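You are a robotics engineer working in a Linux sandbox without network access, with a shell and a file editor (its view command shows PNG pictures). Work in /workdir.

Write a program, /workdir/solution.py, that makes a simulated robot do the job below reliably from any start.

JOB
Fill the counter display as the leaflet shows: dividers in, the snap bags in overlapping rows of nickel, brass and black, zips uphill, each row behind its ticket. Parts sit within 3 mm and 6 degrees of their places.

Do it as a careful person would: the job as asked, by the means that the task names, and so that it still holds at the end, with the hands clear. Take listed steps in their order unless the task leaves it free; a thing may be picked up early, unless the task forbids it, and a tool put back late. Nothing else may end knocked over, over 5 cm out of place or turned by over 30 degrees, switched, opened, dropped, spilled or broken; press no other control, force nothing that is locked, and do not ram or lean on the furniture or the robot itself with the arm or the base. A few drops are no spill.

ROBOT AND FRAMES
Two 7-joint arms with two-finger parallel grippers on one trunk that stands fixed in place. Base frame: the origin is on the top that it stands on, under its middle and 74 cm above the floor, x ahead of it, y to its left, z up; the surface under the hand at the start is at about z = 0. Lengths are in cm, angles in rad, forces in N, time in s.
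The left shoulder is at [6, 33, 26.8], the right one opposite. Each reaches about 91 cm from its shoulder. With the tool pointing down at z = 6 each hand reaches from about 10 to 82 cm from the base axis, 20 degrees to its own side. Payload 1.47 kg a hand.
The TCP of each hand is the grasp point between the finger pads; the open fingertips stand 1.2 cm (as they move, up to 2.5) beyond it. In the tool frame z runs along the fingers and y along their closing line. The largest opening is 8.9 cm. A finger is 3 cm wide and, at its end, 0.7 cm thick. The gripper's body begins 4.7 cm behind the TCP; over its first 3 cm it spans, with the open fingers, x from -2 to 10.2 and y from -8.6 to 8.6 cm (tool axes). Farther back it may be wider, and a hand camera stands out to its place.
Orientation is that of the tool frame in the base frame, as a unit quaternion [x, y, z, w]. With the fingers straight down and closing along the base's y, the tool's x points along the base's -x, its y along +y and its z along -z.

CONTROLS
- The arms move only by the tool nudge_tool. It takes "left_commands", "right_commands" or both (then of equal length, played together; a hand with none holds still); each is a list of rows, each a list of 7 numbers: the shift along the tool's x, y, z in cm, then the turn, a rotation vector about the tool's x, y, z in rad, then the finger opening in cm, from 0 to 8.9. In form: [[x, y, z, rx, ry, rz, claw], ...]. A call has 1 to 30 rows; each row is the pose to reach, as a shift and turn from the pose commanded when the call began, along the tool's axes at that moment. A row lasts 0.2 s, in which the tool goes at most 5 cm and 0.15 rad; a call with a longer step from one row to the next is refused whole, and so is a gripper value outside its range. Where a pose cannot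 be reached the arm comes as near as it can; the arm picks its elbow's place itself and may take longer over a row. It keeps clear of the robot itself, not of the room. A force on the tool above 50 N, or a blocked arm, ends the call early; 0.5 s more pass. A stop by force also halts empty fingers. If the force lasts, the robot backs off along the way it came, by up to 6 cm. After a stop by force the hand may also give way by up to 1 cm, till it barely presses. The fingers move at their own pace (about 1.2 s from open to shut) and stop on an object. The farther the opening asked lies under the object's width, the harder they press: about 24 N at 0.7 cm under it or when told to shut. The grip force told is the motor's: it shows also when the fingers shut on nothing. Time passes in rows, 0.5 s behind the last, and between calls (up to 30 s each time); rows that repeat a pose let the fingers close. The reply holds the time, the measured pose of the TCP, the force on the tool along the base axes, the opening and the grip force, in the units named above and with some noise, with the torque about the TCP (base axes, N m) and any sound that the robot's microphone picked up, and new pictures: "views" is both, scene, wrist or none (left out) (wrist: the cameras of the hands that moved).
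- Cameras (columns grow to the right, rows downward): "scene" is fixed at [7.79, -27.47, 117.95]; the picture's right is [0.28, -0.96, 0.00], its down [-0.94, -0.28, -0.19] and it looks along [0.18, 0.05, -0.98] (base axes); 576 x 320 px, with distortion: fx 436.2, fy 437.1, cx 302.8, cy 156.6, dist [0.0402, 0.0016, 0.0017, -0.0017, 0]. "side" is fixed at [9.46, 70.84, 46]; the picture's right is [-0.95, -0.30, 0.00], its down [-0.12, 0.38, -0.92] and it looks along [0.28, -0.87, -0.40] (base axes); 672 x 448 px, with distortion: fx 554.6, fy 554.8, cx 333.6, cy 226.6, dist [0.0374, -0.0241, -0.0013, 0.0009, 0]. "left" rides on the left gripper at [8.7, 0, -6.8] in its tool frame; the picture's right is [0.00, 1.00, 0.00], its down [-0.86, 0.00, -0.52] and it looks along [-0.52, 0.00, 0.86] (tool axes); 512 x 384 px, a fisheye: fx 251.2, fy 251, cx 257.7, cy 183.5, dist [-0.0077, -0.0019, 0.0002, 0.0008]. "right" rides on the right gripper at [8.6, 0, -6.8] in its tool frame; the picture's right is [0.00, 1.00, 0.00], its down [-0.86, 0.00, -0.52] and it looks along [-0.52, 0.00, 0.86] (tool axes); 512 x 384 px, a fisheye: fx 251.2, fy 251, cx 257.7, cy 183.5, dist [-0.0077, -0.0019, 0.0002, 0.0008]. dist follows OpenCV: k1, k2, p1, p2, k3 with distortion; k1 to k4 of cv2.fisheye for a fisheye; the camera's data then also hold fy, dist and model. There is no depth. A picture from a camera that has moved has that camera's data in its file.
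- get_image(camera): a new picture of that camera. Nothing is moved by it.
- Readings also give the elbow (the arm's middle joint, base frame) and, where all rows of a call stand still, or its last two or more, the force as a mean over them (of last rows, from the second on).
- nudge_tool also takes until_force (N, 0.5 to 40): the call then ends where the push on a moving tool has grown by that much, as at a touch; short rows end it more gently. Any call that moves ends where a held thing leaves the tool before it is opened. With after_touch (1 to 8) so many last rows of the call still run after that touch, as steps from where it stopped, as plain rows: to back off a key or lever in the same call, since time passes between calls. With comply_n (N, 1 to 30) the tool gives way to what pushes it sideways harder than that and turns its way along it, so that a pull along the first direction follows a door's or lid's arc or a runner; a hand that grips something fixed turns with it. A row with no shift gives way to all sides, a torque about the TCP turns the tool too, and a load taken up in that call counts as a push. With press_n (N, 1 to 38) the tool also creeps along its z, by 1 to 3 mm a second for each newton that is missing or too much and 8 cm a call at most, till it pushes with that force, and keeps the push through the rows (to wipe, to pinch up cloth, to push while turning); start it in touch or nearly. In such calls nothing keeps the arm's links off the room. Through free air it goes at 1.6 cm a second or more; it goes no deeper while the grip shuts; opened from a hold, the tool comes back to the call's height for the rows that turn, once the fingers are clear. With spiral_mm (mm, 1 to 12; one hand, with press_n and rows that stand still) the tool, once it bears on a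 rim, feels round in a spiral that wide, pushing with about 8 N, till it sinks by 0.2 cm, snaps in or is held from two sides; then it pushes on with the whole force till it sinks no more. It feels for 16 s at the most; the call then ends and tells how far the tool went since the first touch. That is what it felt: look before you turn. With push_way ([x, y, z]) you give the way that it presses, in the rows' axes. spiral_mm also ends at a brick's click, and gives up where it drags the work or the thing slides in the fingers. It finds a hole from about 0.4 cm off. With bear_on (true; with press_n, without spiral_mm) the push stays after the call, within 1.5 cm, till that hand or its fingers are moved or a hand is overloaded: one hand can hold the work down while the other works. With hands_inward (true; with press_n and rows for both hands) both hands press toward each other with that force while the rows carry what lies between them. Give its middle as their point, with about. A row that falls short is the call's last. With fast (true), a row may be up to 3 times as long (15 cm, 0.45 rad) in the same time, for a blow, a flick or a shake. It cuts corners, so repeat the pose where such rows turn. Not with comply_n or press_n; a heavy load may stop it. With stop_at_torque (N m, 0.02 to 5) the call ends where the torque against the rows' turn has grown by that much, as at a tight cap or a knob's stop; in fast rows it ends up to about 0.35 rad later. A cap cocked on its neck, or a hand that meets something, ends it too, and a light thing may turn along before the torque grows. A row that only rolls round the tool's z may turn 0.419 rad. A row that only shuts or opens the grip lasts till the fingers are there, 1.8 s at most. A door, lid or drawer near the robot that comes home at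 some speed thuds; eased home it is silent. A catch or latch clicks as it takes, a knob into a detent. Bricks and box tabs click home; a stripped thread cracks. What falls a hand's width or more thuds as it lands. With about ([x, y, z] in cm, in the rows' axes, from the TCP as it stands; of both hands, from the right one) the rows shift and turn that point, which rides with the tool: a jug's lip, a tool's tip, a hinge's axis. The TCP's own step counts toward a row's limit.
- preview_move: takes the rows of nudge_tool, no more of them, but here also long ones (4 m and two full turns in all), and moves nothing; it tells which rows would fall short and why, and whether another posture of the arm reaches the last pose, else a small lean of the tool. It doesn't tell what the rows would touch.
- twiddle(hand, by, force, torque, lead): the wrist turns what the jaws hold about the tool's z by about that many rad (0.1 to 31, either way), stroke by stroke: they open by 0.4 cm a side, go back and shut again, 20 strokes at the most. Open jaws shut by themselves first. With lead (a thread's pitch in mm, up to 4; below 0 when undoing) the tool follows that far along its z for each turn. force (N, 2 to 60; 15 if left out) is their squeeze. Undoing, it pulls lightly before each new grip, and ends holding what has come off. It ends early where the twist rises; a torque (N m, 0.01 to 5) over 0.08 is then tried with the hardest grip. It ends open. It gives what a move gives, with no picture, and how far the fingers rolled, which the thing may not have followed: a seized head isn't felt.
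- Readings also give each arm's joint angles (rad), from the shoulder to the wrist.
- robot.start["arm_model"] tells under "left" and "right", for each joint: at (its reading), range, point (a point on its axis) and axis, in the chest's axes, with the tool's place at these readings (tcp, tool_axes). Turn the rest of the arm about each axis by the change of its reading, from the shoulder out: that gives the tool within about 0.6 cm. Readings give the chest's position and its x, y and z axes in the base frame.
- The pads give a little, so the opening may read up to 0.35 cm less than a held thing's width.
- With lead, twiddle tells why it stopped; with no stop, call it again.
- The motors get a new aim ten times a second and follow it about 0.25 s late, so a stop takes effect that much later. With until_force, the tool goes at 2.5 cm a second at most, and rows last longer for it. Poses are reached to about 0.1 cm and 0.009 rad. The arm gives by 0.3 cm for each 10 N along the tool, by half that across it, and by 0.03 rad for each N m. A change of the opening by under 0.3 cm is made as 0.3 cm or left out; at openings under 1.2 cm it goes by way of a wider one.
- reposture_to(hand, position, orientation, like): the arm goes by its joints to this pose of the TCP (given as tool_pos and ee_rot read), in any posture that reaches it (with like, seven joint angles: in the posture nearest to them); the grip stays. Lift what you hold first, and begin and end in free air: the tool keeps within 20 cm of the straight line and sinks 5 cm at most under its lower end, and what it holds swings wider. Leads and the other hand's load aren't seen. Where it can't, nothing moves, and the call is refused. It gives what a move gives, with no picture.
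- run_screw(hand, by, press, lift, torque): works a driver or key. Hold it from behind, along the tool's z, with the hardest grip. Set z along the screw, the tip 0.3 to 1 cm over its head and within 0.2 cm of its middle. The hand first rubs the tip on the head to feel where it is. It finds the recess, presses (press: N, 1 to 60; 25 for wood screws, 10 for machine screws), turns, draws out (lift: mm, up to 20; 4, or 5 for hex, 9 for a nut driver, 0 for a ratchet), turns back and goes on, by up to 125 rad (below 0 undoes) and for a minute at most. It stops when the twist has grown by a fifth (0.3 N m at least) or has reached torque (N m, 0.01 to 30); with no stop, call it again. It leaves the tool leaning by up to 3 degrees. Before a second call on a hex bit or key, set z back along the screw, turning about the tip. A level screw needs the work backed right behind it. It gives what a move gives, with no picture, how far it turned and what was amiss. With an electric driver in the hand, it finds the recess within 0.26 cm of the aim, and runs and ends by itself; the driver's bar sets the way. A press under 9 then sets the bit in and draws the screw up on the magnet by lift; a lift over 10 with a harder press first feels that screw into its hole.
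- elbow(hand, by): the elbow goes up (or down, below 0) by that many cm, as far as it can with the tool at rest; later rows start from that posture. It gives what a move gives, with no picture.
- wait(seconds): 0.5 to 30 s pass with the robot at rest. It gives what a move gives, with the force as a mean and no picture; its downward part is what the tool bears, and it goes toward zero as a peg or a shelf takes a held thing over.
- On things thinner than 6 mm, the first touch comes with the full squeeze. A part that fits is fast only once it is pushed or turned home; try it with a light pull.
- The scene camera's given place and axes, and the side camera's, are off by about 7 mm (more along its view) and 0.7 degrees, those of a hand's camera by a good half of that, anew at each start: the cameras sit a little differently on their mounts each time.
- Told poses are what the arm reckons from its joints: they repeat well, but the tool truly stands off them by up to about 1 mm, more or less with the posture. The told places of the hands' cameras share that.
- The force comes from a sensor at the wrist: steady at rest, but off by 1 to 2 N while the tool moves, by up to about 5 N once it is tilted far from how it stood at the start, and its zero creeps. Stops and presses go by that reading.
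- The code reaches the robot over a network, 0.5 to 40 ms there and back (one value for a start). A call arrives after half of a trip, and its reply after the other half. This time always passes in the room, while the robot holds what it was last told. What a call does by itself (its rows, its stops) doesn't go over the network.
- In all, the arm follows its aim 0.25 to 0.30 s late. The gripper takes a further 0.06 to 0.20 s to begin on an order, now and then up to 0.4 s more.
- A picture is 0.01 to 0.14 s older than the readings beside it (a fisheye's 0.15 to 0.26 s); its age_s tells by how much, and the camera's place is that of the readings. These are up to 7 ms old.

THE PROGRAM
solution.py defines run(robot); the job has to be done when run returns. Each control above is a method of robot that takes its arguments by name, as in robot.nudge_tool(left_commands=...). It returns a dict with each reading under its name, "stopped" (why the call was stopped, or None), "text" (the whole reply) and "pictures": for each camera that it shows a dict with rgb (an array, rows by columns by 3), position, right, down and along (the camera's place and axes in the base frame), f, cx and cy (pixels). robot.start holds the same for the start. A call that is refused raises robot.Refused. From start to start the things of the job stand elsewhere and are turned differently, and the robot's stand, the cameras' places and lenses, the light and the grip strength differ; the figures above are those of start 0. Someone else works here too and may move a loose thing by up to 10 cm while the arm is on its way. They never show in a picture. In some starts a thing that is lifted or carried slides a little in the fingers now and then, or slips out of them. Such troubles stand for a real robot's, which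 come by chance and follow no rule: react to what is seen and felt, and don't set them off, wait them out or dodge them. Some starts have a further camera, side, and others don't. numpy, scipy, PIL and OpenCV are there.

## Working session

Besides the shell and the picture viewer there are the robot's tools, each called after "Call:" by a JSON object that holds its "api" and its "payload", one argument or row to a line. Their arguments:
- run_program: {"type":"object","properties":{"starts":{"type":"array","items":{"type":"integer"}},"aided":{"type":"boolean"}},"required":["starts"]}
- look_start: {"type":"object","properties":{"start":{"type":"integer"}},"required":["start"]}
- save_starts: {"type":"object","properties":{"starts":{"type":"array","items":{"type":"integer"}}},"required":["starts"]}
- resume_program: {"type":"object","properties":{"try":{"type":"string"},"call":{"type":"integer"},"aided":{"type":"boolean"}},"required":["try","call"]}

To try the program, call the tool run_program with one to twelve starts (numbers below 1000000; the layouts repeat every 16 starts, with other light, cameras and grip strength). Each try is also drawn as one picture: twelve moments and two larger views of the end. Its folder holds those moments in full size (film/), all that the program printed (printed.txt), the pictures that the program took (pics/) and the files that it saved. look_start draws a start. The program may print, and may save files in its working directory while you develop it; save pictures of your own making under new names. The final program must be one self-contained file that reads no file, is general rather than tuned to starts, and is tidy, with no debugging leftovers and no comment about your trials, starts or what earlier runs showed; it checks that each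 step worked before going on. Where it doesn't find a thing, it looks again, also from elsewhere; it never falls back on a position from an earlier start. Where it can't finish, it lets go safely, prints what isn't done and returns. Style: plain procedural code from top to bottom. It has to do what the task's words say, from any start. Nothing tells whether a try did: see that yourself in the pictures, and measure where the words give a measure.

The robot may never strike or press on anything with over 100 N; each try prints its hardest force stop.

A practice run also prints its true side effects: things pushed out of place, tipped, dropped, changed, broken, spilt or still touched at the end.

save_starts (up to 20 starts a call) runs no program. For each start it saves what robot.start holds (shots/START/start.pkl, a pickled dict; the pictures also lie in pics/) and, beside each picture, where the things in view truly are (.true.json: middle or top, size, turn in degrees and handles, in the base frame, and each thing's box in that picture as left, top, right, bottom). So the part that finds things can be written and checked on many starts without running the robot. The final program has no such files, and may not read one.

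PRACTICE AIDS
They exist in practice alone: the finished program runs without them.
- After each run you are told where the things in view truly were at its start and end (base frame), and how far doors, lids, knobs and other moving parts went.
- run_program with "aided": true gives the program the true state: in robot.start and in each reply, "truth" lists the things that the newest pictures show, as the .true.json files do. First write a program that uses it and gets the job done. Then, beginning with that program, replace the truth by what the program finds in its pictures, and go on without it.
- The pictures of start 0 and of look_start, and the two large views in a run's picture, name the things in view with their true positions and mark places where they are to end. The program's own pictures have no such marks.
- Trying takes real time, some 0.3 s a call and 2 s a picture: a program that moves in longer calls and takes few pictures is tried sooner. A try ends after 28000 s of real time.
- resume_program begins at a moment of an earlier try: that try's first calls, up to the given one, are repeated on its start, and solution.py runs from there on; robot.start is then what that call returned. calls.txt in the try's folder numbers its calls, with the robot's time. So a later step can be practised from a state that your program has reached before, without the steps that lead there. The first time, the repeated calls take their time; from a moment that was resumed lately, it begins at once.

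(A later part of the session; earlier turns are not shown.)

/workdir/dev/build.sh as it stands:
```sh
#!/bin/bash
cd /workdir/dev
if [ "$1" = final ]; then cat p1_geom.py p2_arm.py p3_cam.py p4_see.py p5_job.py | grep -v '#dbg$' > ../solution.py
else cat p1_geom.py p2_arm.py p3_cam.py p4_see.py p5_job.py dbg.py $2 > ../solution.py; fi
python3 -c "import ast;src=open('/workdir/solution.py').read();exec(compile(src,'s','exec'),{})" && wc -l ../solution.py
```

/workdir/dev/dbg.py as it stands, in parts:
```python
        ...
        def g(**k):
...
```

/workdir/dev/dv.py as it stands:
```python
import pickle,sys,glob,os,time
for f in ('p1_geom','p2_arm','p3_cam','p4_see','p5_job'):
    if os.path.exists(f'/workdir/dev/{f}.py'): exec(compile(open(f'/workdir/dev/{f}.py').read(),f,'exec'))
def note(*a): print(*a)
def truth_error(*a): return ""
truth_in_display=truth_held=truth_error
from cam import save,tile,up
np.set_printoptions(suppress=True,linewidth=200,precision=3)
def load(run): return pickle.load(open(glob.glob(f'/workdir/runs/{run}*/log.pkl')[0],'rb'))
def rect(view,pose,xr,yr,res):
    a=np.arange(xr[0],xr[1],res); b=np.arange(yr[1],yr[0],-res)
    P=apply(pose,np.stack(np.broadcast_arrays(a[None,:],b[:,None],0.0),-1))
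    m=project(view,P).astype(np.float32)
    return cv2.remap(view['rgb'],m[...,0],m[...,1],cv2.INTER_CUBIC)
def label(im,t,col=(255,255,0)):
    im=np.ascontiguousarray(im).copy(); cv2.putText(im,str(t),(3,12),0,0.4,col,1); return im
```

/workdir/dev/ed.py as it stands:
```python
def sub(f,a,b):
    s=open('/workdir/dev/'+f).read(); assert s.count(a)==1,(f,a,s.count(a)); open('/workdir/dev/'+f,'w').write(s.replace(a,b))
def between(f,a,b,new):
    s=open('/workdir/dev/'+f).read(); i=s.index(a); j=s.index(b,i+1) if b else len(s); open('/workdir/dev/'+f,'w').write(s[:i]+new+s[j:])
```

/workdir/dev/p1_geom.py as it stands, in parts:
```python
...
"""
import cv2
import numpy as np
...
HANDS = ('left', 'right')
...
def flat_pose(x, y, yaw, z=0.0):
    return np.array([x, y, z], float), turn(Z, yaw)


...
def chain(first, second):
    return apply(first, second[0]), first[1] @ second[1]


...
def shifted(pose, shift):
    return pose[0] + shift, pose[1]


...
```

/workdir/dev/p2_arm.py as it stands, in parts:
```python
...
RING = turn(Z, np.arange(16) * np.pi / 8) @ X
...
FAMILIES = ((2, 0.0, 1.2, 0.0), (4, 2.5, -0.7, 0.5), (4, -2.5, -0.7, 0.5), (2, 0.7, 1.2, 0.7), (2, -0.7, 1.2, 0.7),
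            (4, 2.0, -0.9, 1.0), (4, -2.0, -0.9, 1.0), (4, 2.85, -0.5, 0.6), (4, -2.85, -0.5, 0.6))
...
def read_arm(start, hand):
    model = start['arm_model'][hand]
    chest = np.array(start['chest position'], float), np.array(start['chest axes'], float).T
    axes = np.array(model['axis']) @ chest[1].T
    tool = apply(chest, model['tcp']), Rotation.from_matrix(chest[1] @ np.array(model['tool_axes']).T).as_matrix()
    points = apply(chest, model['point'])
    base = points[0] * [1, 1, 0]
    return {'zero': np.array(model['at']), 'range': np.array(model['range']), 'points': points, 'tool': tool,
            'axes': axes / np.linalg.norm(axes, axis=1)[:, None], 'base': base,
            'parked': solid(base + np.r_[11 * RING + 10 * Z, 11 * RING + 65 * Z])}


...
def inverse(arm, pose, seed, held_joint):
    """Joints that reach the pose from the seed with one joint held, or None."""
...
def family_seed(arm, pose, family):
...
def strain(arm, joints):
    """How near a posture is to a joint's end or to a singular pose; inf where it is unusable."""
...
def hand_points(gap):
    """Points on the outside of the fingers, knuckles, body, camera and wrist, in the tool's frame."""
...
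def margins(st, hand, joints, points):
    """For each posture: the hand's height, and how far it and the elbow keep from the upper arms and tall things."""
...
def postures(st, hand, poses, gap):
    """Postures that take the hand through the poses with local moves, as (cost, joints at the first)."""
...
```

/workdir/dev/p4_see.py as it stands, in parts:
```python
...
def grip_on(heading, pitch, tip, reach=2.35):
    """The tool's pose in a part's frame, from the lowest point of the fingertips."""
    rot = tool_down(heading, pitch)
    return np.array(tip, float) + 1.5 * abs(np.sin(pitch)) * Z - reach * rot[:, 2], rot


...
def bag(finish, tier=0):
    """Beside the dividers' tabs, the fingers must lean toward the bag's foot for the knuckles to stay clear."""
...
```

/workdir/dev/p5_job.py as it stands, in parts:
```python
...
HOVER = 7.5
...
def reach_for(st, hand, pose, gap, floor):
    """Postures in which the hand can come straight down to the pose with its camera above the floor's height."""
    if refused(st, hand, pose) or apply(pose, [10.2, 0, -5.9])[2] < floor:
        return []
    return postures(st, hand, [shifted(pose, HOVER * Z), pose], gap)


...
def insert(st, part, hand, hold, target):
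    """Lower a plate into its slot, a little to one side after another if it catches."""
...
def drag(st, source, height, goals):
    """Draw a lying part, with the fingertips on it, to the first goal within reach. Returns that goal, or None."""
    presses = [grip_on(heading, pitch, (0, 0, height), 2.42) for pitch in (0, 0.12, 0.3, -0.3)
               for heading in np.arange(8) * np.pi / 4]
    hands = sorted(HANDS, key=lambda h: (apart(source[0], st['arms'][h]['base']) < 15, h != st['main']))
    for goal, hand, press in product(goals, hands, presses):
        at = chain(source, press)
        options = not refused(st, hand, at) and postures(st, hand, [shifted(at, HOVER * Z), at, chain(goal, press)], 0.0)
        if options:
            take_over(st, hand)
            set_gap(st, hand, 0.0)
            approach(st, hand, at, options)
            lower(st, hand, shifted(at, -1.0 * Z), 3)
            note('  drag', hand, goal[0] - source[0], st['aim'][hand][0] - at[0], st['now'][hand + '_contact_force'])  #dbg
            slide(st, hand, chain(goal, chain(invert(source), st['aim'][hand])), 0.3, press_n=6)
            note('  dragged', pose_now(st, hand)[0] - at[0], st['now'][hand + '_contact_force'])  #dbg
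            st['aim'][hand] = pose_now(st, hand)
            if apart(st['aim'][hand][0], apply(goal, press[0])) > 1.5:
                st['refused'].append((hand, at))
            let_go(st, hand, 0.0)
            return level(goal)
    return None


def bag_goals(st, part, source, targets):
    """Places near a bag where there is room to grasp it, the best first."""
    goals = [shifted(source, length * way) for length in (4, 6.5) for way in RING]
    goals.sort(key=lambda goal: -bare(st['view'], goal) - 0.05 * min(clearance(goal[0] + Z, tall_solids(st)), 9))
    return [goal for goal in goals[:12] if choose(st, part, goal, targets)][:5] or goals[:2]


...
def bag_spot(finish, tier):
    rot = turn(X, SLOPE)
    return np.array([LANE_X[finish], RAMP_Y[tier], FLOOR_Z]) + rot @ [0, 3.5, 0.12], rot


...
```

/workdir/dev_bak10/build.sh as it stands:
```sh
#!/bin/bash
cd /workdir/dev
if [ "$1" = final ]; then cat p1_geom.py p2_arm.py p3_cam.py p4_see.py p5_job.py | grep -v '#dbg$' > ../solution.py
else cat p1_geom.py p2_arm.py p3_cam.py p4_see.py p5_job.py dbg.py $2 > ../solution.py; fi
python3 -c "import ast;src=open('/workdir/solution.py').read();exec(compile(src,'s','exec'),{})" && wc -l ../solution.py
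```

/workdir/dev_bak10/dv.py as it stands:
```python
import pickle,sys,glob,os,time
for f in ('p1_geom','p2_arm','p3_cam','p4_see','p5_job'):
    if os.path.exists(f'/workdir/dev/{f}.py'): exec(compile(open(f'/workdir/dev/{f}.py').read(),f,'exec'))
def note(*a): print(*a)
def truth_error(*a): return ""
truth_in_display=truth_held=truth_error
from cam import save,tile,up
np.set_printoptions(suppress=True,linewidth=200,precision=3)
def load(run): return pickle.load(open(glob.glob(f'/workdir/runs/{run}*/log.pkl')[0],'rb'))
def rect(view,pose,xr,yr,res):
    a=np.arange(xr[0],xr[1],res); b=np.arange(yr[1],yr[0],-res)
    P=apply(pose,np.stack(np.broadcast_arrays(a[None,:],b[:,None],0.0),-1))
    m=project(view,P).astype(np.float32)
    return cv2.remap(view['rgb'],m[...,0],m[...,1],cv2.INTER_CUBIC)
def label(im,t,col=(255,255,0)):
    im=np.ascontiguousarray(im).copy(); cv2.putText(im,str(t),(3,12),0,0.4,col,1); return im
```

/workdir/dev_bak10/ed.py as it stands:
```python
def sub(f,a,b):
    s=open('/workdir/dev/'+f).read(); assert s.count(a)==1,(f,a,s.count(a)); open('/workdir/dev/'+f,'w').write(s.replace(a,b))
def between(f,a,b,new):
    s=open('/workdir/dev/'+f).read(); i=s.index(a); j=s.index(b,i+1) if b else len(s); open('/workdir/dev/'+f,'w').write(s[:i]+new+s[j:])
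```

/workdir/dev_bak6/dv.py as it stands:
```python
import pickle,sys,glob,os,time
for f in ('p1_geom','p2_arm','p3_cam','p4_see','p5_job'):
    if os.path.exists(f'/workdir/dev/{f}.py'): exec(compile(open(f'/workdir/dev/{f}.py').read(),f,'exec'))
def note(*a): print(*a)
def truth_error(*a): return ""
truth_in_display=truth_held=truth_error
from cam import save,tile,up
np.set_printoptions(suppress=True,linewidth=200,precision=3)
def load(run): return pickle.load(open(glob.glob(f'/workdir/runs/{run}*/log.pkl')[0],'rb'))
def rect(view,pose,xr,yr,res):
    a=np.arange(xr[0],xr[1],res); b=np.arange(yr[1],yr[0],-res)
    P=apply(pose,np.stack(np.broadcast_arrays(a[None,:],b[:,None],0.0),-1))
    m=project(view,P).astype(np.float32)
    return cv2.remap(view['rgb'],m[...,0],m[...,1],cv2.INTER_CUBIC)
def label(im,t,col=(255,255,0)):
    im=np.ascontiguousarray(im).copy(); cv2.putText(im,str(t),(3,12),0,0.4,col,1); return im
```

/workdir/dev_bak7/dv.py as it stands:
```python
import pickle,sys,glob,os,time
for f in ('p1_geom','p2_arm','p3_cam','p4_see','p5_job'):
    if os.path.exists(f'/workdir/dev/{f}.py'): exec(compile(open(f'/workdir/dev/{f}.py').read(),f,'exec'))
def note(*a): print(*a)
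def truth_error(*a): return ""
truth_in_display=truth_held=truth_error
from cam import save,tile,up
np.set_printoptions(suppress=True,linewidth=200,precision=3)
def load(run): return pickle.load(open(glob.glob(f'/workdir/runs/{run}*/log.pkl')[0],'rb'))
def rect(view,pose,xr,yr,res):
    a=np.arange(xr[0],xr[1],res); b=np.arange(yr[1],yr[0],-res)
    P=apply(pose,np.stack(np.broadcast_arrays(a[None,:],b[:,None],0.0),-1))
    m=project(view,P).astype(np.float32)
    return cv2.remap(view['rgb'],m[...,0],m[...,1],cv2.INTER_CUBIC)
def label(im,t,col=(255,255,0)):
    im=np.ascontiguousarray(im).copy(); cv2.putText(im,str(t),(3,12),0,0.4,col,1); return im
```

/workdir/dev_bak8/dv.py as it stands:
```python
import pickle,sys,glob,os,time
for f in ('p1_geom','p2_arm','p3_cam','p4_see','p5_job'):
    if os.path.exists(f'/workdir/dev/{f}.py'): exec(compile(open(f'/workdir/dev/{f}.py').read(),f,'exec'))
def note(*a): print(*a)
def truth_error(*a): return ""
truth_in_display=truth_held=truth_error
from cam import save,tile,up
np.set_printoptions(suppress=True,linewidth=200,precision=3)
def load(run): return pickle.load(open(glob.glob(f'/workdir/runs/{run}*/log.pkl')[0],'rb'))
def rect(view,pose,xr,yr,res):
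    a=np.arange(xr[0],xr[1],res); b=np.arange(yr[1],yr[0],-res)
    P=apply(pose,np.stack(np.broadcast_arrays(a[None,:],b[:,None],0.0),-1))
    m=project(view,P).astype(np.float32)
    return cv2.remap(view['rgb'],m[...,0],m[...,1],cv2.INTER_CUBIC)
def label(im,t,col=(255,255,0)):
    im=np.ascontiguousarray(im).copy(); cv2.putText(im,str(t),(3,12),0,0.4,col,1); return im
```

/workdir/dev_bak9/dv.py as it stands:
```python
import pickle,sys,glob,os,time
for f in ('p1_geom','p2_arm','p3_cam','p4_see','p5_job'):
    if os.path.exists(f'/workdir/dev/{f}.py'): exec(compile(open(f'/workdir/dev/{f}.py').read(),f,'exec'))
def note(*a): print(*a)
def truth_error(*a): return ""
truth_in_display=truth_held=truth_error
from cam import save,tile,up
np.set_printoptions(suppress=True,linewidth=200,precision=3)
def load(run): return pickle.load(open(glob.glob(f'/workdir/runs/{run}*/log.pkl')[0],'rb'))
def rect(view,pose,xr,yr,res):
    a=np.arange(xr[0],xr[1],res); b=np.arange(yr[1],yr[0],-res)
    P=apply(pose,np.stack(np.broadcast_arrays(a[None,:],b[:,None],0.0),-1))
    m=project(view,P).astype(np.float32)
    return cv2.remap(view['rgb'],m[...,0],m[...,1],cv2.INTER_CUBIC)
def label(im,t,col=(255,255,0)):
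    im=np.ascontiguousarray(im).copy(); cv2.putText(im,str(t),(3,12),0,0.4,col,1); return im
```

```bash
cd /workdir/dev; sed -i 's/^import cv2$/from itertools import product\n\nimport cv2/' p1_geom.py; cat > t_c.py <<'E'
from dv import *
st=pickle.load(open('/workdir/runs/043_start179/st.pkl','rb')); st['refused']=[]; st['tall']=st['tall'][:3]
L=load('043_start179'); st['view']=L[42]['view']
part=bag('nickel',0); source=flat_pose(6.0,21.0,np.radians(91)); targets=[(0,chain(bag_spot('nickel',0),(Y,np.eye(3))))]
t=time.time(); goals=bag_goals(st,part,source,targets); print([g[0][:2].round(1) for g in goals],time.time()-t)
presses=[(h,p,grip_on(h*np.pi/4,p,(0,0,1.7),2.42)) for p in (0,0.12,0.3,-0.3,0.45,-0.45) for h in range(8)]
for hand in HANDS:
  for goal in goals[:2]:
    out=[]
    for h,p,press in presses:
        at=chain(source,press); o=postures(st,hand,[shifted(at,HOVER*Z),at,chain(goal,press)],0.0)
        if o: out.append('%d/%.2f:%.1f'%(h,p,o[0][0]))
    print(hand,goal[0][:2].round(1),out)
for hand in HANDS:
    print(hand,[(round(pen,1),[round(o[0],1) for o in reach_for(st,hand,chain(source,g),6.8,6.2)]) for pen,g in part['grips']])
E
python t_c.py; grep -n "^def grip_on" -A8 p*.py
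```

```text
[array([ 3.5, 15. ]), array([ 6. , 14.5]), array([ 1.4, 16.4]), array([ 8.5, 15. ]), array([-0. , 18.5])] 2.851945638656616
left [ 3.5 15. ] ['7/0.30:2.2', '1/0.45:1.9']
left [ 6.  14.5] ['1/0.30:1.7', '1/0.45:1.4']
right [ 3.5 15. ] []
right [ 6.  14.5] []
left [(0.0, []), (0.3, []), (1.3, []), (3.8, []), (0.4, []), (0.0, []), (0.3, []), (1.3, []), (3.8, []), (0.4, [])]
right [(0.0, []), (0.3, []), (1.3, []), (3.8, []), (0.4, []), (0.0, []), (0.3, []), (1.3, []), (3.8, []), (0.4, [])]
p4_see.py:318:def grip_on(heading, pitch, tip, reach=2.35):
p4_see.py-319-    """The tool's pose in a part's frame, from the lowest point of the fingertips."""
p4_see.py-320-    rot = tool_down(heading, pitch)
p4_see.py-321-    return np.array(tip, float) + 1.5 * abs(np.sin(pitch)) * Z - reach * rot[:, 2], rot
p4_see.py-322-
p4_see.py-323-
p4_see.py-324-def fallen_plate(rim, colour, layer, sign):
p4_see.py-325-    """The looks of a plate's face, in a frame with y toward its top edge and z out of that face."""
p4_see.py-326-    starts = np.c_[rim, np.zeros(len(rim))]
```

```bash
cd /workdir/dev; cat > t_c.py <<'E'
from dv import *
st=pickle.load(open('/workdir/runs/043_start179/st.pkl','rb')); st['refused']=[]; print(len(st['tall'])); st['tall']=st['tall'][:3]
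print(st['display'][0])
source=flat_pose(6.0,21.0,np.radians(91)); arm=st['arms']['right']
for p in (0,0.3,-0.3):
  for h in range(0,8,2):
    at=chain(source,grip_on(h*np.pi/4,p,(0,0,1.7),2.42)); pose=shifted(at,HOVER*Z)
    q=inverse(arm,pose,family_seed(arm,pose,FAMILIES[0]),2)
    print(p,h,at[1][:,2].round(1),at[1][:,0].round(1),None if q is None else (round(strain(arm,q),1),margins(st,'right',q[None],hand_points(0.0))[0].round(1)))
E
python t_c.py
```

```text
5
[27.791 55.562  0.059]
0 0 [ 0.  0. -1.] [ 0. -1.  0.] (inf, array([ 9.2, 34.2, -3.4, -0.4, 12.4, 11.5,  6.8,  9.9, 58. , 43.4, 11.9, 84.5]))
0 2 [ 0.  0. -1.] [1. 0. 0.] (np.float64(0.0), array([ 9.2, 34.2, -4.7, -1.7, 12.4, 10.3, 11.1, 13.3, 54.8, 40. , 15.1, 83.3]))
0 4 [ 0.  0. -1.] [-0.  1.  0.] (np.float64(0.0), array([ 9.2, 34.2, -8.4, -5.3, 12.4, 12.5, 13.1, 15. , 58. , 43.4, 16.4, 78.9]))
0 6 [ 0.  0. -1.] [-1. -0.  0.] (np.float64(0.0), array([ 9.2, 34.2, -4.7, -1.7, 12.4, 10.3, 11.1, 13.3, 58. , 43.7, 15.1, 83.3]))
0.3 0 [-0.   0.3 -1. ] [ 0.  -1.  -0.3] (inf, array([ 9.2, 30.4, -0.1,  2.7, 14.5,  8.6,  4. ,  7.5, 58. , 44. ,  9.3, 87.7]))
0.3 2 [-0.3 -0.  -1. ] [ 1.   0.  -0.3] (np.float64(0.0), array([ 9.2, 33.5, -4.6, -1.6, 12. , 11.1, 11.2, 14.7, 51.8, 36.9, 15.1, 83.2]))
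0.3 4 [ 0.  -0.3 -1. ] [-0.   1.  -0.3] (np.float64(0.0), array([  9.2,  35. , -10. ,  -6. ,  13. ,  14.3,  15.6,  11.5,  58. ,  42.9,  14. ,  76. ]))
0.3 6 [ 0.3  0.  -1. ] [-1.  -0.  -0.3] (np.float64(0.0), array([ 9.2, 33.6, -4.6, -1.6, 12.1,  9.8, 11.1, 12.2, 59.9, 44.2, 15.1, 83.3]))
-0.3 0 [ 0.  -0.3 -1. ] [ 0.  -1.   0.3] (inf, array([  9.2,  32.9, -10. ,  -5.2,  13. ,  14.3,   9.7,  11.5,  58. ,  42.9,  13.6,  76. ]))
-0.3 2 [ 0.3  0.  -1. ] [1.  0.  0.3] (np.float64(0.0), array([ 9.2, 33.6, -4.6, -1.6, 12.1,  9.8, 11.1, 12.2, 57.7, 44.1, 15.1, 83.3]))
-0.3 4 [-0.   0.3 -1. ] [-0.   1.   0.3] (np.float64(0.5), array([ 9.2, 30.4, -5.9, -2.8, 14.5, 10.6, 10.7,  8.8, 58. , 44. ,  9.3, 81.8]))
-0.3 6 [-0.3 -0.  -1. ] [-1.  -0.   0.3] (np.float64(0.0), array([ 9.2, 33.5, -4.6, -1.6, 12. , 11.1, 11.2, 14.7, 51.9, 43.8, 15.1, 83.2]))
```

```bash
cd /workdir/dev; cat > t_c.py <<'E'
from dv import *
st=pickle.load(open('/workdir/runs/043_start179/st.pkl','rb')); st['refused']=[]; st['tall']=st['tall'][:3]
source=flat_pose(6.0,21.0,np.radians(91)); arm=st['arms']['right']
for p in (0.3,0.5,0.65):
  for h in (-2,-1,1,2):
    press=grip_on(h*np.pi/8,p,(0,0,1.7),2.42)
    at=chain(source,press); pose=shifted(at,HOVER*Z)
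    q=inverse(arm,pose,family_seed(arm,pose,FAMILIES[0]),2)
    ok=[[round(o[0],1) for o in postures(st,'right',[pose,at,shifted(at,np.array([*g,0]))],0.0)][:1] for g in ((0,-6.5),(2.5,-6),(4.6,-4.6),(-2.5,-6))]
    print(p,h,at[1][:,2].round(1),None if q is None else (round(strain(arm,q),1),margins(st,'right',q[None],hand_points(0.0))[0,2:8].round(1)),ok)
E
python t_c.py | sed 's/np.float64//g'
```

```text
0.3 -2 [ 0.2  0.2 -1. ] ((0.0), array([-1.8,  1.2, 14. ,  8.6,  6.2,  7. ])) [[], [], [], []]
0.3 -1 [ 0.1  0.3 -1. ] ((0.2), array([-0.1,  2.5, 14.4,  8.6,  4.1,  6.5])) [[], [], [], []]
0.3 1 [-0.1  0.3 -1. ] ((0.2), array([-0.1,  2.5, 14.4,  8.6,  4.2, 11.4])) [[], [], [], []]
0.3 2 [-0.2  0.2 -1. ] ((0.0), array([-2. ,  1. , 13.9,  9.8,  6.5, 12.8])) [[], [], [], []]
0.5 -2 [ 0.3  0.3 -0.9] ((0.1), array([-0.4,  2.6, 14.4,  6.3,  5.3,  2.8])) [[], [], [], []]
0.5 -1 [ 0.2  0.4 -0.9] ((1.8), array([-0.5,  2.6, 14.8,  6.3,  2.9,  2.8])) [[], [], [], []]
0.5 1 [-0.2  0.4 -0.9] ((1.5), array([-0.5,  2.6, 14.8,  6.6,  3. , 10.2])) [[], [], [], []]
0.5 2 [-0.3  0.3 -0.9] ((0.1), array([-0.6,  2.5, 14.3,  9.1,  5.6, 12.4])) [[], [], [], []]
0.65 -2 [ 0.4  0.4 -0.8] ((0.1), array([-0.3,  2.7, 14.5,  4.6,  4.9, -0.8])) [[], [], [], []]
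0.65 -1 [ 0.2  0.6 -0.8] ((2.3), array([-0.3,  2.7, 14.9,  4.6,  2.3, -0.6])) [[], [], [], []]
0.65 1 [-0.2  0.6 -0.8] ((1.9), array([-0.4,  2.7, 14.9,  6.6,  2.5,  9.5])) [[], [], [], []]
0.65 2 [-0.4  0.4 -0.8] ((0.0), array([-0.3,  2.7, 14.4,  8.4,  6. , 12.4])) [[], [], [], []]
```

```bash
cd /workdir/dev; python - <<'E'
from ed import *
sub('p2_arm.py','11 * RING + 10 * Z','11 * RING + 15 * Z')
sub('p5_job.py','for pitch in (0, 0.12, 0.3, -0.3)','for pitch in (0, 0.12, 0.3, -0.3, 0.5)')
E
sed -i "s/^source=/st['arms']['left']['parked']=solid(st['arms']['left']['base'] + np.r_[11 * RING + 15 * Z, 11 * RING + 65 * Z])\nsource=/; s/(0.3,0.5,0.65)/(0.3,0.5)/" t_c.py; python t_c.py | sed 's/np.float64//g'; ./build.sh dev
```

```text
0.3 -2 [ 0.2  0.2 -1. ] ((0.0), array([-1.8,  1.2, 14. ,  8.6,  6.2,  7. ])) [[], [], [], []]
0.3 -1 [ 0.1  0.3 -1. ] ((0.2), array([ 0.4,  2.5, 14.4,  8.6,  4.1,  6.5])) [[], [], [], []]
0.3 1 [-0.1  0.3 -1. ] ((0.2), array([ 0.2,  2.5, 14.4,  8.6,  4.2, 11.4])) [[], [(2.1)], [(2.1)], []]
0.3 2 [-0.2  0.2 -1. ] ((0.0), array([-2. ,  1. , 13.9,  9.8,  6.5, 12.8])) [[], [], [], []]
0.5 -2 [ 0.3  0.3 -0.9] ((0.1), array([-0.4,  2.6, 14.4,  6.3,  5.3,  2.8])) [[], [], [], []]
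0.5 -1 [ 0.2  0.4 -0.9] ((1.8), array([ 1. ,  2.6, 14.8,  6.3,  2.9,  2.8])) [[], [], [], []]
0.5 1 [-0.2  0.4 -0.9] ((1.5), array([ 1. ,  2.6, 14.8,  6.6,  3. , 10.2])) [[], [(2.9)], [(1.8)], []]
0.5 2 [-0.3  0.3 -0.9] ((0.1), array([-0.6,  2.5, 14.3,  9.1,  5.6, 12.4])) [[], [], [], []]
1942 ../solution.py
```

```bash
cd /workdir/dev; python - <<'E'
from ed import *
sub('p5_job.py','for heading in np.arange(8) * np.pi / 4]\n    hands','for heading in np.r_[0:16:2, 1:16:2] * np.pi / 8]\n    hands')
sub('p5_job.py','for goal, hand, press in product(goals, hands, presses):','for hand, goal, press in product(hands, goals, presses):')
E
./build.sh dev; python -c "
import sys; sys.path.insert(0,'/workdir'); import solution"
```

```text
1942 ../solution.py
```

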